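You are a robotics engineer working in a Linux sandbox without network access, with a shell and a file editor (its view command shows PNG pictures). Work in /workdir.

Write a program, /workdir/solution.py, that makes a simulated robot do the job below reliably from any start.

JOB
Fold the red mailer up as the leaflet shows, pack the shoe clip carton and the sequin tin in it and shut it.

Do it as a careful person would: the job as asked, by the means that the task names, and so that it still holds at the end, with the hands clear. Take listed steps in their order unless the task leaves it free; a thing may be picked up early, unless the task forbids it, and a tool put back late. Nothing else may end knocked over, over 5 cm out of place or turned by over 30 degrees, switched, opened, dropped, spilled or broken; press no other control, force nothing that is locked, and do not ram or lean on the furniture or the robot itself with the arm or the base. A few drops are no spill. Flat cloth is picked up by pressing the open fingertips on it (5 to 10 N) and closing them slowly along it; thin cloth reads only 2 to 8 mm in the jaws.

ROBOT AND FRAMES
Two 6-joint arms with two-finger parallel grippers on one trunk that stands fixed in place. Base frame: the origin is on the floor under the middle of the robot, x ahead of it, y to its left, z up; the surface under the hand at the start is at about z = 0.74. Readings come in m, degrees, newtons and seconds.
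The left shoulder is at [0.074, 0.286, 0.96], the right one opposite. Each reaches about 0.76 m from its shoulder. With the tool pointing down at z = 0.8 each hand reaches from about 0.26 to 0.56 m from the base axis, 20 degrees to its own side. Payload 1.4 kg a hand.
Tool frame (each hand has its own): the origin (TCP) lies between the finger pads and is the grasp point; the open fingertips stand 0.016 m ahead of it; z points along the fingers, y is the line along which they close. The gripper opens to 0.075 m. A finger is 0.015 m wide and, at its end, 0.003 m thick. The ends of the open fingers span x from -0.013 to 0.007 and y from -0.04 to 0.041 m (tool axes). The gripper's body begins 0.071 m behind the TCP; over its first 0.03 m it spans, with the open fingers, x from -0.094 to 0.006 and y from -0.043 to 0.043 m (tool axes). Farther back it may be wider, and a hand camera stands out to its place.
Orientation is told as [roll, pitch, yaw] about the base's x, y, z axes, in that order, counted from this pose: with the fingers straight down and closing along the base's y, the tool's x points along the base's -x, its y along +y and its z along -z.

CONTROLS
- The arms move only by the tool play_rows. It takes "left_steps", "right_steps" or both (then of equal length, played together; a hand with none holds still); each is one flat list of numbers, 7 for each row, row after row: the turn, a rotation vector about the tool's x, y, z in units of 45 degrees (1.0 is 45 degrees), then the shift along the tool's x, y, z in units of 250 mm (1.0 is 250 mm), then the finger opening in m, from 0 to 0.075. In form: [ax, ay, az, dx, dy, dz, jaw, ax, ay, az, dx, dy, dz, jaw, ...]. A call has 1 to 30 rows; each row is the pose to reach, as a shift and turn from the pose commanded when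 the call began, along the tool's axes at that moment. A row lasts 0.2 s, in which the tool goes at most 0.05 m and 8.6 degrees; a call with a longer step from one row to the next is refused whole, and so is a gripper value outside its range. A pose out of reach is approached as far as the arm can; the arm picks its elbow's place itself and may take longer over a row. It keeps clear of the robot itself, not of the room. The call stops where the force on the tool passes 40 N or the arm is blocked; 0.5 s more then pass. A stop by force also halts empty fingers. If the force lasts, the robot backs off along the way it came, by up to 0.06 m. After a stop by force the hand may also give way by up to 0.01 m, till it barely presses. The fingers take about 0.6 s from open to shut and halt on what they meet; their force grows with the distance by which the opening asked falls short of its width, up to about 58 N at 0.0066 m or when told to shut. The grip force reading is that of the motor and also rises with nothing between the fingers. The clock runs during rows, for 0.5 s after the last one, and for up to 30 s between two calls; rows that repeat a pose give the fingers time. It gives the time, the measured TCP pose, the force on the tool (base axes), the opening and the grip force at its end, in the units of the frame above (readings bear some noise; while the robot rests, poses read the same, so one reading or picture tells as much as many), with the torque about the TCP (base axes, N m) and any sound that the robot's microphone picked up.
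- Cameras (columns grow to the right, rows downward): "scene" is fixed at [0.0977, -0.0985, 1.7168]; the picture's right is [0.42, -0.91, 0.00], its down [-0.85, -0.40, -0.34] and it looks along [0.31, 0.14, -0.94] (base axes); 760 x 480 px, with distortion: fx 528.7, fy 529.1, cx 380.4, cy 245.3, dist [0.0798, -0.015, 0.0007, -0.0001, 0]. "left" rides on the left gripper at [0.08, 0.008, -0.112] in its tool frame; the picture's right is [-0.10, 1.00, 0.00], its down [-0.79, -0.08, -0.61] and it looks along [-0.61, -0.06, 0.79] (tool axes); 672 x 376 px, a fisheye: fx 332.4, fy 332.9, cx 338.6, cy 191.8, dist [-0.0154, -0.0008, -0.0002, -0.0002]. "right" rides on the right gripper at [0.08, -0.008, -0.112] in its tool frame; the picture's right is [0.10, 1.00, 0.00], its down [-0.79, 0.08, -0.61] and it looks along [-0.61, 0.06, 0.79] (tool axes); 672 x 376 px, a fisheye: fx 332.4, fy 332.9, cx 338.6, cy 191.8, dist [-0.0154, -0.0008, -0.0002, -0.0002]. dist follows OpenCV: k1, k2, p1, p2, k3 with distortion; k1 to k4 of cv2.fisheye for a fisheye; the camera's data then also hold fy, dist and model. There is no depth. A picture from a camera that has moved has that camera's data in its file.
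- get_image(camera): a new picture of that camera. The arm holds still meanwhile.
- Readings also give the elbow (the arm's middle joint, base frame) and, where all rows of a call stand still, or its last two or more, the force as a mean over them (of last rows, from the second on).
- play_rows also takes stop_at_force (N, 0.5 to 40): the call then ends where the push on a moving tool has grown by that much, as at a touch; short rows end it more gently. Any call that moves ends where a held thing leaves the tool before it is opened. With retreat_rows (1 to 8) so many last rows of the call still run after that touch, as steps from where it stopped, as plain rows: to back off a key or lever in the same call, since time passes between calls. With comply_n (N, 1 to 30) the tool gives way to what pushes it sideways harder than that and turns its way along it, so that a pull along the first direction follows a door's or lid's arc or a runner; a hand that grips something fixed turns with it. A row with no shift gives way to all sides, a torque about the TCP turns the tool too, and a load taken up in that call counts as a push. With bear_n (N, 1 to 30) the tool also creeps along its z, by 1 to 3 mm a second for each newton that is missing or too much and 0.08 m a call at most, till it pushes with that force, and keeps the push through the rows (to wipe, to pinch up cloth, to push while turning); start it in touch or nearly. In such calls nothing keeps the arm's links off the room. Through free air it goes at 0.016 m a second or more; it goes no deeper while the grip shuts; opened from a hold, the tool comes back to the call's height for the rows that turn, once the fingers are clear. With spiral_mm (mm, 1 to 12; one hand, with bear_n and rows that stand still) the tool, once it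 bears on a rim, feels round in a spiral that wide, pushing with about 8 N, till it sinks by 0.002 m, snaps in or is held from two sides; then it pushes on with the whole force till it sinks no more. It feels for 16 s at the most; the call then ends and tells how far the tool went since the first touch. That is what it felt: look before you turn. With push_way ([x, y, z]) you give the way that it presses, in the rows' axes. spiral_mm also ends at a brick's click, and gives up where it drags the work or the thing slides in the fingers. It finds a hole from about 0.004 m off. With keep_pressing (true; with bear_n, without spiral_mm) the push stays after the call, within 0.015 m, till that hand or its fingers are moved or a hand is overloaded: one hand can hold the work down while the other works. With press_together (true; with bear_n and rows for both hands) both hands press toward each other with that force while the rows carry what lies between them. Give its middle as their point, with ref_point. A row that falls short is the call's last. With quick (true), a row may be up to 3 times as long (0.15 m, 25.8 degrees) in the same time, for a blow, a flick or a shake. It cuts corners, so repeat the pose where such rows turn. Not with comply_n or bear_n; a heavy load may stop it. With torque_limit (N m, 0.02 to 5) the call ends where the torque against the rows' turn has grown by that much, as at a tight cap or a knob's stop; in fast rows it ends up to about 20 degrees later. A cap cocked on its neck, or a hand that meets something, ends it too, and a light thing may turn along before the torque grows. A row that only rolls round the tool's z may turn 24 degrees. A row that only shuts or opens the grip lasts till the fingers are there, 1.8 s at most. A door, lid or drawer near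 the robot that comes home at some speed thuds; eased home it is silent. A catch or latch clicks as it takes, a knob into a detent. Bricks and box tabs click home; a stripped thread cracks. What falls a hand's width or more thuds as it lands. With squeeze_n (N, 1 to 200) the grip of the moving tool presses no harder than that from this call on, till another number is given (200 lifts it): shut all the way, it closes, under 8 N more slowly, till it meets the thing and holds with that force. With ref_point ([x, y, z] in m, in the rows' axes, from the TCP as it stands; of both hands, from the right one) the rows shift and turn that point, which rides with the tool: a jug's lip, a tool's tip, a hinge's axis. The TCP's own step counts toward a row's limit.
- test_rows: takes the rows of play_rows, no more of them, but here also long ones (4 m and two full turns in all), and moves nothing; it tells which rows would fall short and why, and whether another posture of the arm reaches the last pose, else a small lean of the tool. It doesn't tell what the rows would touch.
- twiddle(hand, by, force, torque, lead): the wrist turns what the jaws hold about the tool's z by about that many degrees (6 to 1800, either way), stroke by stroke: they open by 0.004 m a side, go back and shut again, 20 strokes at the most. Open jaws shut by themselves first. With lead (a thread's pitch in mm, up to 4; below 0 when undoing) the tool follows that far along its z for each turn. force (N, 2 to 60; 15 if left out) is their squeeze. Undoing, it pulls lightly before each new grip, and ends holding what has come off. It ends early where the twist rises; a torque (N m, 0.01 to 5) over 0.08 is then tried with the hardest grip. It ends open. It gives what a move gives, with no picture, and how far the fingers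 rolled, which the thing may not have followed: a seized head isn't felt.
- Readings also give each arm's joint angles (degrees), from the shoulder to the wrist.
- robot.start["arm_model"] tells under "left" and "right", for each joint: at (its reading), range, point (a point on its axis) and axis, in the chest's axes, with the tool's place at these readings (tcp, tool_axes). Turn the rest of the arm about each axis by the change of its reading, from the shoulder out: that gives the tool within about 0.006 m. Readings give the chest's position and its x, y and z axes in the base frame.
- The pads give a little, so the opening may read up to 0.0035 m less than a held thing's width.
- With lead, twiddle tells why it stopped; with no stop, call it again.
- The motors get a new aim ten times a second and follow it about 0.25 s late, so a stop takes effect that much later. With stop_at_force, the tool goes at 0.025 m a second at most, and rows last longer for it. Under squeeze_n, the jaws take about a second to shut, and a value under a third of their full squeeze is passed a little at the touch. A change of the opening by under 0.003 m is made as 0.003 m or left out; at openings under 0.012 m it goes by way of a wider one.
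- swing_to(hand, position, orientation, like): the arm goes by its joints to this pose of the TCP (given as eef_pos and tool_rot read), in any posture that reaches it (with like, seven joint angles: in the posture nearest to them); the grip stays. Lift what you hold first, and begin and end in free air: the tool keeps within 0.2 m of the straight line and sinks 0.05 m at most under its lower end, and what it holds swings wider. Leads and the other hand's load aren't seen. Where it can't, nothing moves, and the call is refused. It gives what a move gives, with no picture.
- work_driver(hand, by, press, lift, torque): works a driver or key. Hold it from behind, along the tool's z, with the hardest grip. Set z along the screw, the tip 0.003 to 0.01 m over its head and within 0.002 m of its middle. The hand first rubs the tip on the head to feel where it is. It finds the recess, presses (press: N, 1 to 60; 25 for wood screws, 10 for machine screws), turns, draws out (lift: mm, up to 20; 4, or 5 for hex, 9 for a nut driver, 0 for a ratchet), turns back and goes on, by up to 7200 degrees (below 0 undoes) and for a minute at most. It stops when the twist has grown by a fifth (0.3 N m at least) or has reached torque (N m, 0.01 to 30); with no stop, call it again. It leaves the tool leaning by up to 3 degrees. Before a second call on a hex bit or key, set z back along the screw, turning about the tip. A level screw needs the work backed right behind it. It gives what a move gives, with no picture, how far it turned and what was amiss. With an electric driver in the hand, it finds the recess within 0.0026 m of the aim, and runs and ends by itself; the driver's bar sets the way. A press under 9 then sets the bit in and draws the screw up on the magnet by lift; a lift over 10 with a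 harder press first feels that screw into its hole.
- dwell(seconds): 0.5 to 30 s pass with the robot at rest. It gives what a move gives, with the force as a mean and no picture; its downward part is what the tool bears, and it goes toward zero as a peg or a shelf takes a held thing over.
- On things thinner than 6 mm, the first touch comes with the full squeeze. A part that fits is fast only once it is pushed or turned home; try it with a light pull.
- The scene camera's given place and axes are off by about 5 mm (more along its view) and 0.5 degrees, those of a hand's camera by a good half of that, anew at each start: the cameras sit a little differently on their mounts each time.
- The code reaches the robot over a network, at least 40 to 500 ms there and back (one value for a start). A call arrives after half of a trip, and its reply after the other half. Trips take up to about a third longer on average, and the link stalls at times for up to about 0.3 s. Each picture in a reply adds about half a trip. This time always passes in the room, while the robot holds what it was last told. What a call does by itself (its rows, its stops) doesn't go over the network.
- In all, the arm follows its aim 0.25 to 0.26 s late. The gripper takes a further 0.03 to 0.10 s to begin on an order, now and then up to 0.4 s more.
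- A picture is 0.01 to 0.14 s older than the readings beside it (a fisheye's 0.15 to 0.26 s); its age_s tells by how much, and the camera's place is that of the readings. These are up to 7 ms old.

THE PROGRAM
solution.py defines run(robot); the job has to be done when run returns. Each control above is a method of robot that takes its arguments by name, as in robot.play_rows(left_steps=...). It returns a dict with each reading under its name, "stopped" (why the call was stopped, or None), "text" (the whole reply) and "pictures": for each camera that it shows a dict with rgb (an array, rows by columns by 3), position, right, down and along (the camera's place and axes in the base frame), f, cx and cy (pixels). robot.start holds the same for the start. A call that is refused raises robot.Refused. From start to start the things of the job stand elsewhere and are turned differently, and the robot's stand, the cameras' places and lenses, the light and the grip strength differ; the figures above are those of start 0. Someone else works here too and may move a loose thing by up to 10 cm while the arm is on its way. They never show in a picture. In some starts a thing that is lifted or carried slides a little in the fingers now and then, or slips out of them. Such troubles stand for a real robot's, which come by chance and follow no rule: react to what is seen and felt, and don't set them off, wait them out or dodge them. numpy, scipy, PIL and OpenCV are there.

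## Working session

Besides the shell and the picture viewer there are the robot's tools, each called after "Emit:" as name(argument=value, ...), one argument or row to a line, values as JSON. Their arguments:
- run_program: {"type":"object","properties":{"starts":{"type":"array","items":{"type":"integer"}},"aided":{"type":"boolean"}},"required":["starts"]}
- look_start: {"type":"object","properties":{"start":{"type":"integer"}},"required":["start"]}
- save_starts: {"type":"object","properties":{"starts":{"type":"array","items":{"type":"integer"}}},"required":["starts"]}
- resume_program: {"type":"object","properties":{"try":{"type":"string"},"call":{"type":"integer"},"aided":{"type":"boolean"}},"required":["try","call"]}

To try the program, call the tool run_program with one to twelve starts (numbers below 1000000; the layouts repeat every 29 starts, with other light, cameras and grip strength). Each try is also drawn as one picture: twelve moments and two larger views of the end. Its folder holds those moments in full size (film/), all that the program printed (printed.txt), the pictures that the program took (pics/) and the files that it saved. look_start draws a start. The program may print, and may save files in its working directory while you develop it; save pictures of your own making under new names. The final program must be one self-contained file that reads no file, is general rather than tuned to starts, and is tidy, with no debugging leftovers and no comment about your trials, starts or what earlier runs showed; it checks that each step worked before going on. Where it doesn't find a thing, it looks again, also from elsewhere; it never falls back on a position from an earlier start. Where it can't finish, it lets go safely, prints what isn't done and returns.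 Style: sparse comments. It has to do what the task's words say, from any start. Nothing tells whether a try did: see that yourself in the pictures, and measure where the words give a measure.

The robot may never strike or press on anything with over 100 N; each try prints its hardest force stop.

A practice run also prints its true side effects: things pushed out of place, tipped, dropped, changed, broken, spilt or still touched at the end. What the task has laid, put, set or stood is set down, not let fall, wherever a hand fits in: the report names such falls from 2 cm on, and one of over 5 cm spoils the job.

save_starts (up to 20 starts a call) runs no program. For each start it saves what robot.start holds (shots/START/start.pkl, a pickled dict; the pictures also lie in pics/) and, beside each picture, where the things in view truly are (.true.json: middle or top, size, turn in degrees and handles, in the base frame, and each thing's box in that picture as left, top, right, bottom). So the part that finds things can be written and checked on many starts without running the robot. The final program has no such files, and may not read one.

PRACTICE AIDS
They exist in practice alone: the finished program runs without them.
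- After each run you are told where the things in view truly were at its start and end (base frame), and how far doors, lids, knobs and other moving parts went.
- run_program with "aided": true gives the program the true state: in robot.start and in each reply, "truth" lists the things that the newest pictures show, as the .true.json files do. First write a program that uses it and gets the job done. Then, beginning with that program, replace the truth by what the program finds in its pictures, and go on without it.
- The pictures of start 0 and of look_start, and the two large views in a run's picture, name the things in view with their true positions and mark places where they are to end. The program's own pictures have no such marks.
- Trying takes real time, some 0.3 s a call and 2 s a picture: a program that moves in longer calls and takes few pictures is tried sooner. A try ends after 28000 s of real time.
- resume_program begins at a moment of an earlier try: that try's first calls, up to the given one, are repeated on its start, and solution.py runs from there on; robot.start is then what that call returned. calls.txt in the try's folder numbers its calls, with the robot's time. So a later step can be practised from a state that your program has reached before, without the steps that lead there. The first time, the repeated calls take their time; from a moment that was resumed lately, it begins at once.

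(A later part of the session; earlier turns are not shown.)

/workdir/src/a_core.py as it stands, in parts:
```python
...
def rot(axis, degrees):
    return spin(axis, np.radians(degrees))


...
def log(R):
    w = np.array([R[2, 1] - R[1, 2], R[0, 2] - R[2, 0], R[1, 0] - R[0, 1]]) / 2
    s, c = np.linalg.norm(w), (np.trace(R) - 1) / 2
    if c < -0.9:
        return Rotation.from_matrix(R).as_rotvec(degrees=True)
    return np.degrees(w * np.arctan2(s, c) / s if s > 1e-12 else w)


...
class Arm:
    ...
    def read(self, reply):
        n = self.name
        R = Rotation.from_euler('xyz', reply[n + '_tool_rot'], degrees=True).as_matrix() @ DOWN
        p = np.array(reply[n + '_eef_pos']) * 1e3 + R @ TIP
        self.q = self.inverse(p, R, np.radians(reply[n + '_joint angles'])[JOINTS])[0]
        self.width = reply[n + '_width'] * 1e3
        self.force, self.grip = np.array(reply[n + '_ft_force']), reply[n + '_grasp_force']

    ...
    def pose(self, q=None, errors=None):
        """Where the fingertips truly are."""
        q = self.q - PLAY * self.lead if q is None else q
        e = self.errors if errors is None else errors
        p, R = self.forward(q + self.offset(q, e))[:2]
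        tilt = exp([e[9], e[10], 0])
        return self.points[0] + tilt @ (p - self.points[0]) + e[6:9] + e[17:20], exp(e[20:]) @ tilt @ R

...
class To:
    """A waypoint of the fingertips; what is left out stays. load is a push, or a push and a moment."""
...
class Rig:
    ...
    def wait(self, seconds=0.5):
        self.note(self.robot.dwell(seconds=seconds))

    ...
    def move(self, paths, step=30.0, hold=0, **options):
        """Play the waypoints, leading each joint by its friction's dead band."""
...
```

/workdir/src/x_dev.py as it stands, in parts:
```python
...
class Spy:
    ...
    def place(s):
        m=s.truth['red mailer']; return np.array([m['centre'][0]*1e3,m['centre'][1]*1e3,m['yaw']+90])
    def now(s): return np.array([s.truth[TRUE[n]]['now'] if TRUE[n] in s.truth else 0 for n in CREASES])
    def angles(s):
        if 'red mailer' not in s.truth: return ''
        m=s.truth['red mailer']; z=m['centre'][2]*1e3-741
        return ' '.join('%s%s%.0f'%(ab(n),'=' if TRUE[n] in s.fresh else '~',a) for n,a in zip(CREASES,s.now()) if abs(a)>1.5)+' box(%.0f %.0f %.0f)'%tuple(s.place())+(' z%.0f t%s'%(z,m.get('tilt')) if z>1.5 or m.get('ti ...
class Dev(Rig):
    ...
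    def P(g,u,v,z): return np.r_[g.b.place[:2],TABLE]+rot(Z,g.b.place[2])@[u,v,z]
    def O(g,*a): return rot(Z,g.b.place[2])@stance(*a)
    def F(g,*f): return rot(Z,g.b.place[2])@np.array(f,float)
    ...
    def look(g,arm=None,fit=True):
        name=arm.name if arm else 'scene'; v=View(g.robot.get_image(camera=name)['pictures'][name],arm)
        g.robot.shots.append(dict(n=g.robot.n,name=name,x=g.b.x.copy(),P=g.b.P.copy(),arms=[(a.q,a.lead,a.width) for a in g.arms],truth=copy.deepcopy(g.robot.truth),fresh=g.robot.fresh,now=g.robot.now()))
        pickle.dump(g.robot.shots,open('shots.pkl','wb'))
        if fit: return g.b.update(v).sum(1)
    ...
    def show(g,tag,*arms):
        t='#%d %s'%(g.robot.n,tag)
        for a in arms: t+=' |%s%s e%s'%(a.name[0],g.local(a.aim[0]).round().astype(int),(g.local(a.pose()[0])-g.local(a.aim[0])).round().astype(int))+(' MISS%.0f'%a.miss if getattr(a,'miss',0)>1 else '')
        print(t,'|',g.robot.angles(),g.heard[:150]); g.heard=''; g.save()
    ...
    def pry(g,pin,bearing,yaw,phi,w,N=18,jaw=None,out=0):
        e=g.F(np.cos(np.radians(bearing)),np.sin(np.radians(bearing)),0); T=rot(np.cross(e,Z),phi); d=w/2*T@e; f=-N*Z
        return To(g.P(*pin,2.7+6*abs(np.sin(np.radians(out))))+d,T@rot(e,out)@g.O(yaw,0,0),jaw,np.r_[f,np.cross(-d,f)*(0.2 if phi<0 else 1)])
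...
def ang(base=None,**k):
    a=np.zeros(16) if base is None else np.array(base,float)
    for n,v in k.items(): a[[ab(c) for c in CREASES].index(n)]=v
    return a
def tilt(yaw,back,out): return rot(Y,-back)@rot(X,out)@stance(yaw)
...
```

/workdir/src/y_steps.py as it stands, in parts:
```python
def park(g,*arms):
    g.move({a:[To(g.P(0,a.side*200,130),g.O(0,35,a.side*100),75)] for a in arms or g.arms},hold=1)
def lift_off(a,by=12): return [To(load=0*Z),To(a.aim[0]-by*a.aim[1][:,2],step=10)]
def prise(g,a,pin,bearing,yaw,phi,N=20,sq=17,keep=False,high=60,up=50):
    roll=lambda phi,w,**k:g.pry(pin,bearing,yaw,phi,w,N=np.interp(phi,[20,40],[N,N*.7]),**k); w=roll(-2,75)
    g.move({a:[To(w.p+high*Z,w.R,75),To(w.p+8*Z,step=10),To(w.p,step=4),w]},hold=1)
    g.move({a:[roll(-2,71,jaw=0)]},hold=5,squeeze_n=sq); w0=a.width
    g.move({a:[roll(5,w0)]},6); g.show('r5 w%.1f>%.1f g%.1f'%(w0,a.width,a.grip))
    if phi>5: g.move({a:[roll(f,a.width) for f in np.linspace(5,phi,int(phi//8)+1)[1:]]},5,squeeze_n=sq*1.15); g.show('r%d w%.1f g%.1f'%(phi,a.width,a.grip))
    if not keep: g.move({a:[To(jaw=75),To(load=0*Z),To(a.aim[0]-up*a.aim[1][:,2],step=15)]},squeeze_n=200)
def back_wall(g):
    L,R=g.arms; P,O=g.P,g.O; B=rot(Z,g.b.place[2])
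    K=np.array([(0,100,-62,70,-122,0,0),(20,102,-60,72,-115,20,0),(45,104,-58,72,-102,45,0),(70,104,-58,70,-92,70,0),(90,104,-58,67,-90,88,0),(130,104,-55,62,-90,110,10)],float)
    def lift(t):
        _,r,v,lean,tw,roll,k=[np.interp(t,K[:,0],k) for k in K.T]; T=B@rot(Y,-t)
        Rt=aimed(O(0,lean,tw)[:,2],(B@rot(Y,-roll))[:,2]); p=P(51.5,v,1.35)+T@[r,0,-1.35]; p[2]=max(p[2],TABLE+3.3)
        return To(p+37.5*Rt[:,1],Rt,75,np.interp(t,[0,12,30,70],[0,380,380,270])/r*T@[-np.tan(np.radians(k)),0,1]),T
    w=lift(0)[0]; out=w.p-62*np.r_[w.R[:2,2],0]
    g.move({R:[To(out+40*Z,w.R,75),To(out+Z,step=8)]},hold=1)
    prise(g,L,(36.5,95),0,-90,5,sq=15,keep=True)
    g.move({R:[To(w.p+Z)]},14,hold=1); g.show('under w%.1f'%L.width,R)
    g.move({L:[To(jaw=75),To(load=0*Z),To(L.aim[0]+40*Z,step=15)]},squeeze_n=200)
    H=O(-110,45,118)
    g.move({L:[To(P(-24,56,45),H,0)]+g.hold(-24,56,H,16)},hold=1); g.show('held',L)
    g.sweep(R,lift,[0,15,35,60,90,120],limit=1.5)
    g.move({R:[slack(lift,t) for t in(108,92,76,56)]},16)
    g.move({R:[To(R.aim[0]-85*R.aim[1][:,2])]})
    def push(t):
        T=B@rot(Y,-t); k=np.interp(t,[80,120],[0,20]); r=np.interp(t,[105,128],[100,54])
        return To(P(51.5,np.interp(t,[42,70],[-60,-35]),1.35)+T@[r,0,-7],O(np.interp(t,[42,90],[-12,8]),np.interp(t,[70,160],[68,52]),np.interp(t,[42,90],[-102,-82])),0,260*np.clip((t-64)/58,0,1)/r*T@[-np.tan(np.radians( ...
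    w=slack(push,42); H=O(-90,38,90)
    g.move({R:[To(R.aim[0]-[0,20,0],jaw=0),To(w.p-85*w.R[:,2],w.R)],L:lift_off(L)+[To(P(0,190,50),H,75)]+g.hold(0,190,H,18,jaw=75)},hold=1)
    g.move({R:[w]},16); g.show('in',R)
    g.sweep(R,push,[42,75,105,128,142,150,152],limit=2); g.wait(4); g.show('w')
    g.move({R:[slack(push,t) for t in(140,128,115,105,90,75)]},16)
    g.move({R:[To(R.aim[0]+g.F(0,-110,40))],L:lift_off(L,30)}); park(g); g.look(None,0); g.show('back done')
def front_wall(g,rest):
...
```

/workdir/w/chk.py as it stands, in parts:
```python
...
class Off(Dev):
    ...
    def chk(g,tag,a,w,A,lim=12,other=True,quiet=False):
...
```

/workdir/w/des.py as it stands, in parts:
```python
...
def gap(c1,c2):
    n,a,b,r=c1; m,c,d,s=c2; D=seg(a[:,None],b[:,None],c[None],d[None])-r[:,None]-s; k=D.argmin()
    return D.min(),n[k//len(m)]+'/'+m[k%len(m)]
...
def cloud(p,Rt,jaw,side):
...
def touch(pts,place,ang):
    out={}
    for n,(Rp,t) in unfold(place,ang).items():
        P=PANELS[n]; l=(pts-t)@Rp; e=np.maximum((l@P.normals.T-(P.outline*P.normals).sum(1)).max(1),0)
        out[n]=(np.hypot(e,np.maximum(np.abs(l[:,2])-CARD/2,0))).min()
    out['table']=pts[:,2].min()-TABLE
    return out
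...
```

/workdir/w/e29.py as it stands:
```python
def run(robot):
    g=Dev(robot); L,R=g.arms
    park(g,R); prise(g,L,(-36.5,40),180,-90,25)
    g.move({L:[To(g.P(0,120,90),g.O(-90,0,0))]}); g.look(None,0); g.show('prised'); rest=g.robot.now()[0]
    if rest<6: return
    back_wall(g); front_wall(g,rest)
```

Emit:
resume_program(
  try="runs/026_start9",
  call=21,
  aided=true,
)

```text
start 9: the program ran to its end; ended at 55 s after 8 calls; force stops 0; side effects: none; picture: runs/039_start9/film.png
truly, at the start (base frame, m): red mailer middle [0.381, 0.036, 0.741], turned -85.0 degrees; shoe clip carton middle [0.395, -0.337, 0.748], turned -159.0 degrees; red mailer inside top [0.385, 0.037, 0.743], turned -85.0 degrees; sequin tin middle [0.462, 0.338, 0.748], turned -87.0 degrees; red mailer right front ear middle [0.311, -0.078, 0.741], turned to -0.0 degrees (shut 90.0, open 0.0); red mailer right outer wall middle [0.391, -0.081, 0.741], turned to -0.0 degrees (shut 90.0, open 0.0); red mailer right wall top middle [0.394, -0.114, 0.741], turned to -0.0 degrees (shut 90.0, open 0.0); red mailer front wall middle [0.301, 0.029, 0.741], turned to 0.0 degrees (shut 90.0, open 0.0); red mailer right inner wall middle [0.397, -0.146, 0.741], turned to -0.0 degrees (shut 90.0, open 0.0); red mailer right back ear middle [0.47, -0.064, 0.741], turned to 0.0 degrees (shut 90.0, open 0.0); red mailer left front ear middle [0.293, 0.137, 0.741], turned to -0.0 degrees (shut 90.0, open 0.0); red mailer left outer wall middle [0.371, 0.154, 0.741], turned to -0.0 degrees (shut 90.0, open 0.0); red mailer left wall top middle [0.368, 0.187, 0.741], turned to -0.0 degrees (shut 90.0, open 0.0); red mailer left inner wall middle [0.365, 0.219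, 0.741], turned to -0.0 degrees (shut 90.0, open 0.0); red mailer back wall middle [0.462, 0.043, 0.741], turned to -0.0 degrees (shut 90.0, open 0.0); red mailer left back ear middle [0.451, 0.15, 0.741], turned to 0.0 degrees (shut 90.0, open 0.0)
truly, at the end (base frame, m): red mailer middle [0.383, 0.022, 0.742], turned -87.0 degrees; shoe clip carton middle [0.395, -0.337, 0.748], turned -159.0 degrees; red mailer inside top [0.387, 0.022, 0.743], turned -87.0 degrees; sequin tin middle [0.462, 0.338, 0.748], turned -87.0 degrees; red mailer left outer wall middle [0.377, 0.14, 0.742], turned to 0.0 degrees (shut 90.0, open 0.0); red mailer left wall top middle [0.375, 0.172, 0.742], turned to 0.2 degrees (shut 90.0, open 0.0); red mailer left inner wall middle [0.374, 0.204, 0.742], turned to -0.0 degrees (shut 90.0, open 0.0); red mailer left back ear middle [0.457, 0.133, 0.742], turned to 0.1 degrees (shut 90.0, open 0.0); red mailer left front ear middle [0.298, 0.125, 0.742], turned to 0.1 degrees (shut 90.0, open 0.0); red mailer right inner wall middle [0.392, -0.161, 0.742], turned to -0.0 degrees (shut 90.0, open 0.0); red mailer right wall top middle [0.391, -0.129, 0.742], turned to 0.1 degrees (shut 90.0, open 0.0); red mailer right outer wall middle [0.389, -0.096, 0.742], turned to 0.1 degrees (shut 90.0, open 0.0); red mailer back wall middle [0.464, 0.026, 0.742], turned to -0.0 degrees (shut 90.0, open 0.0); red mailer front wall middle [0.302, 0.018, 0.742], turned to 0.2 degrees (shut 90.0, open 0.0); red mailer left lid wing middle [0.538, 0.128, 0.742], turned to 0.0 degrees (shut 90.0, open 0.0); red mailer right front ear middle [0.309, -0.09, 0.742], turned to 0.0 degrees (shut 90.0, open 0.0)
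truly, parts that move: red mailer right front ear turns from 90 (shut) to 0 (open) degrees: -0 at the start, -0 to -0 on the way, 0 at the end; red mailer right outer wall turns from 90 (shut) to 0 (open) degrees: -0 at the start, -0 to 0.2 on the way, 0.1 at the end; red mailer right wall top turns from 90 (shut) to 0 (open) degrees: -0 at the start, -0 to 0.2 on the way, 0.1 at the end; red mailer front wall turns from 90 (shut) to 0 (open) degrees: 0 at the start, 0 to 9 on the way, 0.2 at the end; red mailer right inner wall turns from 90 (shut) to 0 (open) degrees: -0 at the start, -0 to -0 on the way, -0 at the end; red mailer right back ear turns from 90 (shut) to 0 (open) degrees: 0 at the start, 0 to 0 on the way, 0 at the end; red mailer left front ear turns from 90 (shut) to 0 (open) degrees: -0 at the start, -0 to 0.1 on the way, 0.1 at the end; red mailer left outer wall turns from 90 (shut) to 0 (open) degrees: -0 at the start, -0 to 0.1 on the way, 0 at the end
#25 r5 w71.6>71.3 g13.5 | fr=9 box(387 22 3) 
#26 r25 w19.2 g0.0 |  box(384 21 3) 
#29 prised |  box(383 22 3)
```

```bash
cd /workdir; python - <<'EOF'
s=open('src/y_steps.py').read()
a=s.index('def prise'); b=s.index('def back_wall')
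s=s[:a]+'''def prise(g,a,pin,bearing,yaw,phi,N=20,sq=24,keep=False,high=60,up=50,shut=60):
    roll=lambda phi,w,**k:g.pry(pin,bearing,yaw,phi,w,N=N,**k); w=roll(-2,75)
    g.move({a:[To(w.p+high*Z,w.R,75),To(w.p+8*Z,step=10),To(w.p,step=4),w]},hold=1)
    g.move({a:[roll(-2,72,jaw=0),To(),To(),To(),roll(5,70)]+[roll(f,shut) for f in np.linspace(5,phi,int(phi//8)+1)[1:]]},6,squeeze_n=sq); g.show('r%d w%.1f g%.1f'%(phi,a.width,a.grip),a)
    if not keep: g.move({a:[To(jaw=75),To(load=0*Z),To(a.aim[0]-up*a.aim[1][:,2],step=15)]},squeeze_n=200)
'''+s[b:]
s=s.replace("5,sq=15,keep=True)","5,sq=17,keep=True)")
open('src/y_steps.py','w').write(s)
EOF
./mk w/e29.py 026 21
```

```text
(no output)
```

Emit:
resume_program(
  try="runs/026_start9",
  call=21,
  aided=true,
)

```text
start 9: the program ran to its end; ended at 52 s after 6 calls; force stops 0; side effects: none; picture: runs/040_start9/film.png
truly, at the start (base frame, m): red mailer middle [0.381, 0.036, 0.741], turned -85.0 degrees; shoe clip carton middle [0.395, -0.337, 0.748], turned -159.0 degrees; red mailer inside top [0.385, 0.037, 0.743], turned -85.0 degrees; sequin tin middle [0.462, 0.338, 0.748], turned -87.0 degrees; red mailer right front ear middle [0.311, -0.078, 0.741], turned to -0.0 degrees (shut 90.0, open 0.0); red mailer right outer wall middle [0.391, -0.081, 0.741], turned to -0.0 degrees (shut 90.0, open 0.0); red mailer right wall top middle [0.394, -0.114, 0.741], turned to -0.0 degrees (shut 90.0, open 0.0); red mailer front wall middle [0.301, 0.029, 0.741], turned to 0.0 degrees (shut 90.0, open 0.0); red mailer right inner wall middle [0.397, -0.146, 0.741], turned to -0.0 degrees (shut 90.0, open 0.0); red mailer right back ear middle [0.47, -0.064, 0.741], turned to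 0.0 degrees (shut 90.0, open 0.0); red mailer left front ear middle [0.293, 0.137, 0.741], turned to -0.0 degrees (shut 90.0, open 0.0); red mailer left outer wall middle [0.371, 0.154, 0.741], turned to -0.0 degrees (shut 90.0, open 0.0); red mailer left wall top middle [0.368, 0.187, 0.741], turned to -0.0 degrees (shut 90.0, open 0.0); red mailer left inner wall middle [0.365, 0.219, 0.741], turned to -0.0 degrees (shut 90.0, open 0.0); red mailer back wall middle [0.462, 0.043, 0.741], turned to -0.0 degrees (shut 90.0, open 0.0); red mailer left back ear middle [0.451, 0.15, 0.741], turned to 0.0 degrees (shut 90.0, open 0.0)
truly, at the end (base frame, m): red mailer middle [0.391, 0.023, 0.742], turned -89.0 degrees; shoe clip carton middle [0.395, -0.337, 0.748], turned -159.0 degrees; red mailer inside top [0.395, 0.023, 0.743], turned -89.0 degrees; sequin tin middle [0.462, 0.338, 0.748], turned -87.0 degrees; red mailer left outer wall middle [0.388, 0.141, 0.742], turned to -0.0 degrees (shut 90.0, open 0.0); red mailer left wall top middle [0.388, 0.174, 0.742], turned to 0.2 degrees (shut 90.0, open 0.0); red mailer left inner wall middle [0.387, 0.206, 0.742], turned to -0.0 degrees (shut 90.0, open 0.0); red mailer left front ear middle [0.309, 0.129, 0.742], turned to 0.1 degrees (shut 90.0, open 0.0); red mailer left back ear middle [0.468, 0.132, 0.742], turned to 0.1 degrees (shut 90.0, open 0.0); red mailer right inner wall middle [0.396, -0.16, 0.742], turned to -0.0 degrees (shut 90.0, open 0.0); red mailer right wall top middle [0.395, -0.128, 0.742], turned to 0.1 degrees (shut 90.0, open 0.0); red mailer right outer wall middle [0.394, -0.095, 0.742], turned to 0.1 degrees (shut 90.0, open 0.0); red mailer front wall middle [0.311, 0.021, 0.742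], turned to 0.1 degrees (shut 90.0, open 0.0); red mailer back wall middle [0.472, 0.025, 0.742], turned to -0.0 degrees (shut 90.0, open 0.0); red mailer right front ear middle [0.314, -0.086, 0.742], turned to 0.0 degrees (shut 90.0, open 0.0); red mailer right back ear middle [0.473, -0.082, 0.742], turned to 0.0 degrees (shut 90.0, open 0.0)
truly, parts that move: red mailer right front ear turns from 90 (shut) to 0 (open) degrees: -0 at the start, -0 to -0 on the way, 0 at the end; red mailer right outer wall turns from 90 (shut) to 0 (open) degrees: -0 at the start, -0 to 0.2 on the way, 0.1 at the end; red mailer right wall top turns from 90 (shut) to 0 (open) degrees: -0 at the start, -0 to 0.2 on the way, 0.1 at the end; red mailer front wall turns from 90 (shut) to 0 (open) degrees: 0 at the start, 0 to 0.1 on the way, 0.1 at the end; red mailer right inner wall turns from 90 (shut) to 0 (open) degrees: -0 at the start, -0 to -0 on the way, -0 at the end; red mailer right back ear turns from 90 (shut) to 0 (open) degrees: 0 at the start, 0 to 0 on the way, 0 at the end; red mailer left front ear turns from 90 (shut) to 0 (open) degrees: -0 at the start, -0 to 0.1 on the way, 0.1 at the end; red mailer left outer wall turns from 90 (shut) to 0 (open) degrees: -0 at the start, -0 to 0.1 on the way, -0 at the end
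#24 r25 w8.1 g0.1 |l[-64  40  15] e[  0   0 -12] |  box(384 21 3) 
#27 prised |  box(391 23 1)
```

```bash
cd /workdir; cat > w/e30.py <<'EOF'
def run(robot):
    g=Dev(robot); L,R=g.arms; a=L; park(g,R); off=g.b.place-g.robot.place()
    for pin,bear,out,sq,rolls in(((-36.5,42),180,28,24,(7,)),((-36.5,42),180,28,18,(7,)),((36.5,95),0,0,24,(7,14,21)),((-36.5,40),180,0,24,(7,14,21,28))):
        g.b.place[:]=g.robot.place()+off
        roll=lambda phi,w,**k:g.pry(pin,bear,-90,phi,w,N=20,out=out,**k); w=roll(-2,75)
        g.move({a:[To(w.p+40*Z,w.R,75),To(w.p+8*Z,step=10),To(w.p,step=4),w]},hold=1)
        g.move({a:[roll(-2,71,jaw=0)]},hold=5,squeeze_n=sq); s='%s o%d sq%d: w%.1f g%.1f'%(pin,out,sq,a.width,a.grip)
        for f in rolls:
            g.move({a:[roll(f,a.width)]},6); s+=' > w%.1f g%.1f a%.1f tw%.1f'%(a.width,a.grip,g.robot.now()[0 if bear else 1],log(a.pose()[1]@a.aim[1].T)[2])
        print(s,g.robot.place())
        g.move({a:[To(jaw=75),To(load=0*Z),To(a.aim[0]+40*Z,step=10)]},squeeze_n=200); print(g.robot.angles())
EOF
./mk w/e30.py 026 21
```

```text
(no output)
```

Emit:
resume_program(
  try="runs/026_start9",
  call=21,
  aided=true,
)

```text
start 9: the program ran to its end; ended at 86 s after 22 calls; force stops 0; side effects: none; picture: runs/041_start9/film.png
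truly, at the start (base frame, m): red mailer middle [0.381, 0.036, 0.741], turned -85.0 degrees; shoe clip carton middle [0.395, -0.337, 0.748], turned -159.0 degrees; red mailer inside top [0.385, 0.037, 0.743], turned -85.0 degrees; sequin tin middle [0.462, 0.338, 0.748], turned -87.0 degrees; red mailer right front ear middle [0.311, -0.078, 0.741], turned to -0.0 degrees (shut 90.0, open 0.0); red mailer right outer wall middle [0.391, -0.081, 0.741], turned to -0.0 degrees (shut 90.0, open 0.0); red mailer right wall top middle [0.394, -0.114, 0.741], turned to -0.0 degrees (shut 90.0, open 0.0); red mailer front wall middle [0.301, 0.029, 0.741], turned to 0.0 degrees (shut 90.0, open 0.0); red mailer right inner wall middle [0.397, -0.146, 0.741], turned to -0.0 degrees (shut 90.0, open 0.0); red mailer right back ear middle [0.47, -0.064, 0.741], turned to 0.0 degrees (shut 90.0, open 0.0); red mailer left front ear middle [0.293, 0.137, 0.741], turned to -0.0 degrees (shut 90.0, open 0.0); red mailer left outer wall middle [0.371, 0.154, 0.741], turned to -0.0 degrees (shut 90.0, open 0.0); red mailer left wall top middle [0.368, 0.187, 0.741], turned to -0.0 degrees (shut 90.0, open 0.0); red mailer left inner wall middle [0.365, 0.219, 0.741], turned to -0.0 degrees (shut 90.0, open 0.0); red mailer back wall middle [0.462, 0.043, 0.741], turned to -0.0 degrees (shut 90.0, open 0.0); red mailer left back ear middle [0.451, 0.15, 0.741], turned to 0.0 degrees (shut 90.0, open 0.0)
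truly, at the end (base frame, m): red mailer middle [0.376, 0.017, 0.744], turned -83.0 degrees; shoe clip carton middle [0.395, -0.337, 0.748], turned -159.0 degrees; red mailer inside top [0.38, 0.018, 0.745], turned -83.0 degrees; sequin tin middle [0.462, 0.338, 0.748], turned -87.0 degrees; red mailer front wall middle [0.297, 0.008, 0.752], turned to 9.1 degrees (shut 90.0, open 0.0); red mailer left front ear middle [0.285, 0.115, 0.752], turned to 0.4 degrees (shut 90.0, open 0.0); red mailer left outer wall middle [0.363, 0.134, 0.744], turned to 0.3 degrees (shut 90.0, open 0.0); red mailer right inner wall middle [0.398, -0.164, 0.744], turned to -0.0 degrees (shut 90.0, open 0.0); red mailer left wall top middle [0.359, 0.167, 0.744], turned to 0.4 degrees (shut 90.0, open 0.0); red mailer right wall top middle [0.394, -0.133, 0.744], turned to 0.1 degrees (shut 90.0, open 0.0); red mailer right front ear middle [0.311, -0.099, 0.752], turned to 0.0 degrees (shut 90.0, open 0.0); red mailer back wall middle [0.457, 0.027, 0.743], turned to 4.8 degrees (shut 90.0, open 0.0); red mailer right outer wall middle [0.39, -0.1, 0.744], turned to 0.2 degrees (shut 90.0, open 0.0); red mailer left back ear middle [0.443, 0.133, 0.743], turned to -0.2 degrees (shut 90.0, open 0.0); red mailer left inner wall middle [0.355, 0.199, 0.745], turned to 0.0 degrees (shut 90.0, open 0.0); red mailer right back ear middle [0.468, -0.08, 0.743], turned to 0.0 degrees (shut 90.0, open 0.0)
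truly, parts that move: red mailer right front ear turns from 90 (shut) to 0 (open) degrees: -0 at the start, -0 to -0 on the way, 0 at the end; red mailer right outer wall turns from 90 (shut) to 0 (open) degrees: -0 at the start, -0 to 0.2 on the way, 0.2 at the end; red mailer right wall top turns from 90 (shut) to 0 (open) degrees: -0 at the start, -0 to 0.2 on the way, 0.1 at the end; red mailer front wall turns from 90 (shut) to 0 (open) degrees: 0 at the start, 0 to 34.1 on the way, 9.1 at the end; red mailer right inner wall turns from 90 (shut) to 0 (open) degrees: -0 at the start, -0 to -0 on the way, -0 at the end; red mailer right back ear turns from 90 (shut) to 0 (open) degrees: 0 at the start, 0 to 0 on the way, 0 at the end; red mailer left front ear turns from 90 (shut) to 0 (open) degrees: -0 at the start, -0 to 0.4 on the way, 0.4 at the end; red mailer left outer wall turns from 90 (shut) to 0 (open) degrees: -0 at the start, -0 to 0.4 on the way, 0.3 at the end
(-36.5, 42) o28 sq24: w61.7 g14.5 > w54.2 g18.6 a12.2 tw-0.7 [387.  22.   3.]
 box(388 21 3)
(-36.5, 42) o28 sq18: w70.1 g14.4 > w67.6 g10.8 a11.4 tw-0.3 [387.  22.   3.]
 box(387 22 3)
(36.5, 95) o0 sq24: w52.4 g15.0 > w51.8 g23.3 a11.5 tw-0.0 > w51.8 g22.7 a18.3 tw-0.2 > w51.8 g23.3 a25.1 tw-0.4 [381.  20.   3.]
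ba=5 box(372 16 7)
(-36.5, 40) o0 sq24: w58.0 g7.5 > w51.2 g24.8 a12.7 tw0.1 > w51.2 g24.1 a20.6 tw-0.0 > w50.8 g23.9 a27.1 tw-0.2 > w50.8 g23.8 a34.1 tw-0.4 [373.  16.   7.]
fr=9 ba=5 box(376 17 7) z3 t3
```

```bash
cd /workdir; python - <<'EOF'
s=open('src/y_steps.py').read()
a=s.index('def prise'); b=s.index('def back_wall')
s=s[:a]+'''def prise(g,a,pin,bearing,yaw,rolls,N=20,sq=24,keep=False,high=60,up=50,wait=0):
    roll=lambda phi,w,**k:g.pry(pin,bearing,yaw,phi,w,N=N,**k); w=roll(-2,75)
    g.move({a:[To(w.p+high*Z,w.R,75),To(w.p+8*Z,step=10),To(w.p,step=4),w]},hold=1)
    g.move({a:[roll(-2,71,jaw=0)]},hold=5,squeeze_n=sq); s='w%.1f'%a.width; w0=None
    for f in rolls:
        w=roll(f,a.width); w.p+=(71-a.width)/2*g.F(np.cos(np.radians(bearing)),np.sin(np.radians(bearing)),0)
        g.move({a:[w]},6); s+=' %.1f/%.0f'%(a.width,a.grip)
    if wait: g.wait(wait)
    g.show('prise '+s,a)
    if not keep: let_go(g,a,up)
def let_go(g,a,up=50):
    g.move({a:[To(load=a.load/4),To(jaw=min(75,a.width+6),load=0*Z),To(),To(a.aim[0]-up*a.aim[1][:,2],step=15)]},squeeze_n=200)
'''+s[b:]
s=s.replace("5,sq=17,keep=True)","[6],sq=17,keep=True)").replace("g.move({L:[To(jaw=75),To(load=0*Z),To(L.aim[0]+40*Z,step=15)]},squeeze_n=200)","let_go(g,L,40)")
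open('src/y_steps.py','w').write(s)
EOF
cat > w/e29.py <<'EOF'
def run(robot):
    g=Dev(robot); L,R=g.arms; off=g.b.place-g.robot.place()
    park(g,R); prise(g,L,(-36.5,40),180,-90,(7,14,21,28),wait=4)
    g.move({L:[To(g.P(0,120,90),g.O(-90,0,0))]}); g.look(None,0); g.b.place[:]=g.robot.place()+off; g.show('prised'); rest=g.robot.now()[0]
    if rest<6: return
    back_wall(g); g.b.place[:]=g.robot.place()+off; front_wall(g,rest)
EOF
./mk w/e29.py 026 21
```

```text
(no output)
```

Emit:
resume_program(
  try="runs/026_start9",
  call=21,
  aided=true,
)

```text
start 9: the program ran to its end; ended at 180 s after 59 calls; force stops 0; side effects: none; picture: runs/042_start9/film.png
truly, at the start (base frame, m): red mailer middle [0.381, 0.036, 0.741], turned -85.0 degrees; shoe clip carton middle [0.395, -0.337, 0.748], turned -159.0 degrees; red mailer inside top [0.385, 0.037, 0.743], turned -85.0 degrees; sequin tin middle [0.462, 0.338, 0.748], turned -87.0 degrees; red mailer right front ear middle [0.311, -0.078, 0.741], turned to -0.0 degrees (shut 90.0, open 0.0); red mailer right outer wall middle [0.391, -0.081, 0.741], turned to -0.0 degrees (shut 90.0, open 0.0); red mailer right wall top middle [0.394, -0.114, 0.741], turned to -0.0 degrees (shut 90.0, open 0.0); red mailer front wall middle [0.301, 0.029, 0.741], turned to 0.0 degrees (shut 90.0, open 0.0); red mailer right inner wall middle [0.397, -0.146, 0.741], turned to -0.0 degrees (shut 90.0, open 0.0); red mailer right back ear middle [0.47, -0.064, 0.741], turned to 0.0 degrees (shut 90.0, open 0.0); red mailer left front ear middle [0.293, 0.137, 0.741], turned to -0.0 degrees (shut 90.0, open 0.0); red mailer left outer wall middle [0.371, 0.154, 0.741], turned to -0.0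 degrees (shut 90.0, open 0.0); red mailer left wall top middle [0.368, 0.187, 0.741], turned to -0.0 degrees (shut 90.0, open 0.0); red mailer left inner wall middle [0.365, 0.219, 0.741], turned to -0.0 degrees (shut 90.0, open 0.0); red mailer back wall middle [0.462, 0.043, 0.741], turned to -0.0 degrees (shut 90.0, open 0.0); red mailer left back ear middle [0.451, 0.15, 0.741], turned to 0.0 degrees (shut 90.0, open 0.0)
truly, at the end (base frame, m): red mailer middle [0.385, 0.026, 0.741], turned -83.0 degrees; shoe clip carton middle [0.395, -0.337, 0.748], turned -159.0 degrees; red mailer inside top [0.389, 0.027, 0.743], turned -83.0 degrees; sequin tin middle [0.462, 0.338, 0.748], turned -87.0 degrees; red mailer right inner wall middle [0.408, -0.155, 0.742], turned to -0.0 degrees (shut 90.0, open 0.0); red mailer left inner wall middle [0.362, 0.208, 0.742], turned to 0.5 degrees (shut 90.0, open 0.0); red mailer left lid wing middle [0.458, 0.135, 0.845], turned to -0.8 degrees (shut 90.0, open 0.0); red mailer right wall top middle [0.404, -0.124, 0.742], turned to 0.2 degrees (shut 90.0, open 0.0); red mailer left wall top middle [0.366, 0.176, 0.742], turned to -0.5 degrees (shut 90.0, open 0.0); red mailer right lid wing middle [0.481, -0.061, 0.845], turned to 4.0 degrees (shut 90.0, open 0.0); red mailer left back ear middle [0.431, 0.14, 0.768], turned to -0.9 degrees (shut 90.0, open 0.0); red mailer right outer wall middle [0.399, -0.091, 0.742], turned to 0.3 degrees (shut 90.0, open 0.0); red mailer left outer wall middle [0.37, 0.143, 0.742], turned to 0.1 degrees (shut 90.0, open 0.0); red mailer right back ear middle [0.458, -0.073, 0.768], turned to -0.9 degrees (shut 90.0, open 0.0); red mailer right front ear middle [0.32, -0.09, 0.749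], turned to -0.0 degrees (shut 90.0, open 0.0); red mailer left front ear middle [0.293, 0.123, 0.749], turned to 1.2 degrees (shut 90.0, open 0.0)
truly, parts that move: red mailer right front ear turns from 90 (shut) to 0 (open) degrees: -0 at the start, -0 to -0 on the way, -0 at the end; red mailer right outer wall turns from 90 (shut) to 0 (open) degrees: -0 at the start, -0.4 to 0.7 on the way, 0.3 at the end; red mailer right wall top turns from 90 (shut) to 0 (open) degrees: -0 at the start, -0 to 0.2 on the way, 0.2 at the end; red mailer front wall turns from 90 (shut) to 0 (open) degrees: 0 at the start, 0 to 36 on the way, 14.9 at the end; red mailer right inner wall turns from 90 (shut) to 0 (open) degrees: -0 at the start, -0 to -0 on the way, -0 at the end; red mailer right back ear turns from 90 (shut) to 0 (open) degrees: 0 at the start, -4.6 to 0 on the way, -0.9 at the end; red mailer left front ear turns from 90 (shut) to 0 (open) degrees: -0 at the start, -0 to 4.6 on the way, 1.2 at the end; red mailer left outer wall turns from 90 (shut) to 0 (open) degrees: -0 at the start, -0.1 to 5.8 on the way, 0.1 at the end
 e[ -7   3 -13] | fr~11 ba=108 rw=4 box(383 25 5) 
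#51 128 x[ 1.2 -0.3 -1.7] F[-0.9  0.   3.2] |r[ 24 -35  48] e[-3 -2 -8] | fr~11 ba=132 rw=4 box(382 24 4) 
#52 142 x[ 2.  -0.1 -1.8] F[0.1 0.3 3.7] |r[ 13 -35  40] e[ 4 -3 -4] | fr~11 ba=135 rw=4 box(381 24 4) 
#53 150 x[ 2.   0.6 -1.1] F[1.  0.9 4.7] |r[  8 -35  34] e[ 8 -2  1] | fr~11 ba=136 rw=4 box(381 24 4) 
#54 152 x[ 2.   1.2 -0.3] F[0.8 1.7 5.4] |r[  7 -35  33] e[ 8 -2  2] | fr~11 ba=137 lbe=-3 rbe=-3 rw=4 box(381 24 4) 
#55 w | fr~11 ba=138 lbe=-5 rbe=-5 rw=4 box(381 24 4) 
#59 back done | fr~11 ba~79 rw=4 box(379 24 4) 
#61 ready |r[-96 -57  12] e[-3 -2 -4] |l[-10  42   3] e[-8  5 -3] | fr=11 ba=78 rw~4 box(379 24 4) 
#62 under |r[-82 -57  12] e[-3  0 -3] | fr=11 ba=78 rw~4 box(379 24 4) 
#63 25 x[ 0.8 -0.2 -0.4] F[ 0.5 -2.3  5.7] |r[-78 -57  19] e[-2  3  2] |l[-10  42   3] e[-7  4 -3] | fr=23 ba=78 rw~4 box(379 24 4) 
#64 38 x[ 2.   0.6 -1.8] F[4.7 0.6 4.1] |r[-71 -57  31] e[5 3 6] |l[-10  42   3] e[-6  5 -3] | fr=33 ba=76 rw~4 box(384 26 7) 
#65 55 x[ 0.8 -0.7 -1. ] F[ 0.7 -1.4  4.4] |r[-59 -57  43] e[-5  2 -2] |l[-10  42   3] e[-6  5 -3] | fr=36 ba=76 rw~4 box(384 26 7) 
#66 78 x[-0.6 -1.4 -2. ] F[ 1.2 -0.2  0.7] |r[-38 -62  51] e[31  2 15] |l[-10  42   3] e[-6  5 -3] | fr=15 ba=76 rw=4 box(384 26 7) 
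#67 102 x[-1.1 -1.1 -2. ] F[-0.3 -0.5 -0.4] |r[-19 -64  51] e[28 -6  9] |l[-10  42   3] e[-6  5 -3] | fr=15 ba=76 rw=4 box(384 26 7) 
#68 rest |r[-70 -57  32] e[-3 -4 -6] | fr=15 ba=76 rw~4 box(384 26 7) 
#69 held |l[16 42  3] e[-7  5 -4] | fr=15 ba=72 rw~4 box(385 26 7) 
#70 75 x[-0.8 -0.3 -1.9] F[1.3 0.9 0.2] |r[-41 -62  51] e[21  2 11] |l[16 42  3] e[-7  5 -4] | fr=15 ba=72 rw~4 box(385 26 7) 
#71 102 x[-0.9 -0.6 -2. ] F[ 0.3 -0.   0.6] |r[-19 -64  51] e[26  0 12] |l[16 42  3] e[-7  5 -4] | fr=15 ba=71 rw=4 box(385 26 7) 
#72 125 x[ 0.1 -0.6 -2. ] F[-0.1 -0.4  0.2] |r[ -1 -63  44] e[27 -3 11] |l[16 42  3] e[-7  5 -4] | fr=15 ba=71 rw=4 box(385 26 7) 
#73 142 x[ 1.1 -0.6 -2. ] F[ 0.  -0.7 -0.2] |r[  9 -63  34] e[20 -7  3] |l[16 42  3] e[-7  5 -4] | fr=15 ba=71 rw=4 box(385 26 7) 
#74 150 x[ 1.9 -0.9 -2. ] F[ 0.4 -0.9 -1.2] |r[ 13 -63  29] e[15 -8 -2] |l[16 42  3] e[-7  5 -4] | fr=15 ba=71 rw=4 box(385 26 7) 
#75 152 x[ 2.  -1.4 -2. ] F[ 0.7 -1.6 -1.9] |r[ 14 -63  28] e[11 -9 -6] |l[16 42  3] e[-7  5 -4] | fr=15 ba=71 rw=4 box(385 26 7) 
#76 w | fr=15 ba=71 rw=4 box(385 26 7) 
#77 rest |r[-41 -62  51] e[-1 -2 -2] | fr=15 ba=71 rw~4 box(385 26 7) 
#80 front done | fr~15 ba~71 rw=4 box(385 26 7)
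```

```bash
cd /workdir; head -22 runs/042_start9/printed.txt | cut -c1-200
```

```text
#29 prise w58.6 51.2/24 51.2/23 51.2/23 51.2/24 |l[-69  40  15] e[-9  3  1] | fr=32 box(389 22 3) 
#32 prised | fr=11 box(392 22 3) 
#36 prise w72.2 71.6/14 |l[72 95  6] e[-3 -2 -5] | fr~11 ba=11 lbe=4 box(392 22 3) 
#37 under w71.0 |r[158 -51  40] e[ 0 -1 -2] | fr~11 ba=11 lbe=5 box(392 22 3) z3 t1 
#39 held |l[-24  56   3] e[-10   0  -5] | fr=11 ba=8 lo=2 rw=6 box(391 18 6) z2 t1 
#40 15 x[ 0.3 -0.2  0.6] F[ 0.3 -0.   2.9] |r[147 -46  61] e[-4  0 -7] | fr=11 ba=13 lfe=2 lbe=2 lo=4 rw=12 box(392 18 6) z6 t3 
#41 35 x[ 1.3 -0.6  1. ] F[ 0.5 -0.3  3.1] |r[118 -43  88] e[-8  1 -9] | fr=11 ba=29 lfe=5 lbe=3 lo=6 rw=16 box(391 18 6) z9 t6 
#42 60 x[1.5 0.4 0.4] F[1.2 1.3 2.3] |r[ 72 -49 107] e[-5 -3 -4] | fr=11 ba=62 li=4 lo=2 rw=11 box(390 17 5) z3 t1 
#43 90 x[ 1.2  0.4 -0.4] F[0.1 1.4 1.3] |r[ 15 -58 106] e[-6  2  0] | fr=11 ba=91 li=5 box(389 16 5) 
#44 120 x[ 1.   0.6 -1. ] F[-0.2  1.2  1.6] |r[-36 -60  85] e[-6 -1 -3] | fr=11 ba=122 li=5 box(389 16 5) 
#48 in |r[130 -60  63] e[  6 -13   5] | fr~11 ba=52 lo=2 rw=3 box(382 24 4) z4 t2 
#49 75 x[-1.5  2.   0.6] F[-2.6  2.5  1.8] |r[ 84 -35  96] e[10 -8  9] | fr~11 ba=67 lfe=3 lbe=-4 lo=5 lt=2 rw=12 box(382 25 5) z17 t9 
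#50 105 x[ 0.5  0.  -0.7] F[-0.2 -0.2  0.9] |r[ 32 -35 100] e[ -7   3 -13] | fr~11 ba=108 rw=4 box(383 25 5) 
#51 128 x[ 1.2 -0.3 -1.7] F[-0.9  0.   3.2] |r[ 24 -35  48] e[-3 -2 -8] | fr~11 ba=132 rw=4 box(382 24 4) 
#52 142 x[ 2.  -0.1 -1.8] F[0.1 0.3 3.7] |r[ 13 -35  40] e[ 4 -3 -4] | fr~11 ba=135 rw=4 box(381 24 4) 
#53 150 x[ 2.   0.6 -1.1] F[1.  0.9 4.7] |r[  8 -35  34] e[ 8 -2  1] | fr~11 ba=136 rw=4 box(381 24 4) 
#54 152 x[ 2.   1.2 -0.3] F[0.8 1.7 5.4] |r[  7 -35  33] e[ 8 -2  2] | fr~11 ba=137 lbe=-3 rbe=-3 rw=4 box(381 24 4) 
#55 w | fr~11 ba=138 lbe=-5 rbe=-5 rw=4 box(381 24 4) 
#59 back done | fr~11 ba~79 rw=4 box(379 24 4) 
#61 ready |r[-96 -57  12] e[-3 -2 -4] |l[-10  42   3] e[-8  5 -3] | fr=11 ba=78 rw~4 box(379 24 4) 
#62 under |r[-82 -57  12] e[-3  0 -3] | fr=11 ba=78 rw~4 box(379 24 4) 
#63 25 x[ 0.8 -0.2 -0.4] F[ 0.5 -2.3  5.7] |r[-78 -57  19] e[-2  3  2] |l[-10  42   3] e[-7  4 -3] | fr=23 ba=78 rw~4 box(379 24 4) 
```

```bash
cd /workdir; cat > w/d7.py <<'EOF'
exec(open('w/chk.py').read())
for x0,yw in((420,0),(440,0),(410,15)):
  g=Off((x0,0,yw)); P,O=g.P,g.O; B=rot(Z,yw); print(x0,yw)
  for vh in(30,):
   g.chk('hold',L,To(P(-10,vh,3),B@tilt(-90,-3,-29),0,-20*Z),ang(fr=100,ba=80),other=False)
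   for yaw,back,out in((92,22,45),(92,28,45),(92,28,38)):
    Rt=B@tilt(yaw,back,out); o=[]; jaw=50
    for t in(12,60,100):
      e=P(-51.5,-55,1.35)+B@rot(Y,t)@[-58.5 if t<90 else -46,0,-1.35]
      r=g.chk('push%d'%t,R,To(e+13*(t<90)*Rt[:,2]-jaw/2*Rt[:,1],Rt,jaw,[6,0,2]),ang(ba=82,fr=t),quiet=True)
      o.append('b%.0f g%.0f m%.0f'%(r['body'],r['gap'],r['mar']))
    print('  ',vh,yaw,back,out,*o)
EOF
python w/d7.py; grep -n "def \|^    g.move" w/e22.py | head -20 | cut -c1-220
```

```text
420 0
hold       l J4:59 body 169 defl 6  {'fr': 10}
   30 92 22 45 b12 g35 m26 b37 g-1 m32 b67 g2 m39
   30 92 28 45 b-4 g42 m22 b20 g4 m28 b49 g3 m34
   30 92 28 38 b-1 g41 m25 b22 g2 m31 b50 g-4 m36
440 0
hold       l J4:56 body 189 defl 6  {'fr': 10}
   30 92 22 45 b30 g35 m30 b56 g-1 m36 b87 g2 m43
   30 92 28 45 b14 g42 m26 b38 g4 m32 b67 g3 m38
   30 92 28 38 b16 g41 m28 b40 g2 m35 b68 g-4 m41
410 15
hold       l J3:64 body 132 defl 7  {'fr': 10}
   30 92 22 45 b47 g26 m31 b73 g-6 m37 b108 g3 m34
   30 92 28 45 b26 g34 m26 b52 g-2 m33 b86 g4 m34
   30 92 28 38 b21 g33 m26 b46 g-6 m34 b78 g-3 m37
1:def run(robot):
3:    def back(K,M):
5:        def shape(t):
13:    g.move({R:[To(out+40*Z,w.R,75),To(out+Z,step=8)]},hold=1); g.show('rod',R)
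15:    g.move({L:[To(w2.p+40*Z,w2.R,75),To(w2.p+8*Z,step=8),To(w2.p,step=4),w2]},hold=1)
16:    g.move({L:[roll(-2,71,jaw=0)]},hold=5,squeeze_n=13); g.show('sq w%.1f g%.1f'%(L.width,L.grip),L)
17:    g.move({L:[roll(5,L.width)]},6); g.show('r w%.1f g%.1f'%(L.width,L.grip),L)
18:    g.move({R:[To(w.p+Z)]},14,hold=1); g.show('under w%.1f'%L.width,R)
19:    g.move({L:[To(jaw=75),To(load=0*Z),To(L.aim[0]+40*Z,step=15)]},squeeze_n=200); g.show('off',L); g.look(R,0)
21:    g.move({L:[To(P(-18,52,45),H,0)]+g.hold(-18,52,H,20)},hold=1); g.show('held',L)
23:    def slack(shape,t):
25:    g.move({R:[slack(lift,t) for t in(100,85,70,52)]},16); g.show('rest',R)
27:    g.move({R:[To(R.aim[0]-85*R.aim[1][:,2])],L:[To(load=0*Z),To(L.aim[0]+[0,0,12],step=10),To(P(0,155,60),H,75)]},hold=1); g.show('out',R,L); g.look(None,0); g.look(L,0); g.look(R,0)
28:    def push(t):
32:    g.move({L:g.hold(0,155,H,25,jaw=75),R:[To(w.p-100*w.R[:,2],w.R,0),To(w.p,step=16)]},hold=1); g.show('in',R,L)
34:    g.move({R:[slack(push,t) for t in(150,135,120,105,90,75)]},16); g.show('rest',R)
```

```bash
cd /workdir; cat > w/d7.py <<'EOF'
exec(open('w/chk.py').read())
g=Off((390,0,15)); P,O=g.P,g.O; B=rot(Z,15)
Rt=B@tilt(92,27,42)
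def pusher(t,v):
    e=P(-51.5,v,1.35)+B@rot(Y,t)@[-58.5 if t<90 else -47,0,-1.35]
    r=g.chk('',R,To(e+13*(t<90)*Rt[:,2]-25*Rt[:,1],Rt,50,[6,0,2]),ang(fr=t),quiet=True); return g.c[R],r
for vp in(-55,):
  C=[pusher(t,vp) for t in(12,60,100,143)]; print([(round(r['body']),round(r['mar'])) for c,r in C]); out=[]
  for u in(8,14):
   for v in(0,15,30):
    for yaw in(-110,-90,-70,-50,-30):
     for back in(-16,-8,0):
      for o in(35,48):
        H=B@tilt(yaw,back,-o); w=To(P(u,v,3),H,0,-20*Z); c=cloud(w.p,H,0,1); c=c[(w.p-c)@H[:,2]>15]
        cl=min(min(x for k,x in touch(c,g.b.place,ang(fr=t)).items() if k not in('base','table')) for t in(143,120))
        if cl<7: continue
        r=g.chk('',L,w,ang(),quiet=True,other=False); gp=min(gap(g.c[L],k[0])[0] for k in C)
        if r['mar']>12 and r['defl']<17: out.append((round(min(cl,gp-8)),u,v,yaw,back,o,round(cl),round(gp),round(r['mar']),round(r['defl'])))
  for u in(8,14):
    for v in(0,15,30): print(*sorted([o for o in out if o[1:3]==(u,v)],reverse=True)[:2])
EOF
python w/d7.py
```

```text
[(8, 22), (34, 30), (66, 37), (95, 36)]
(11, 8, 0, -30, -16, 35, 11, 25, 53, 13) (10, 8, 0, -30, -16, 48, 10, 41, 44, 15)
(11, 8, 15, -30, -16, 35, 11, 39, 52, 13) (10, 8, 15, -30, -16, 48, 10, 55, 43, 15)
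(11, 8, 30, -30, -16, 35, 11, 52, 52, 13) (10, 8, 30, -30, -16, 48, 10, 68, 42, 15)
(14, 14, 0, -30, -16, 35, 14, 28, 52, 13) (13, 14, 0, -30, -16, 48, 13, 43, 43, 15)
(15, 14, 15, -50, -16, 35, 15, 31, 52, 12) (14, 14, 15, -30, -16, 35, 14, 41, 52, 13)
(15, 14, 30, -50, -16, 35, 15, 42, 52, 12) (15, 14, 30, -70, -16, 35, 15, 23, 52, 10)
```

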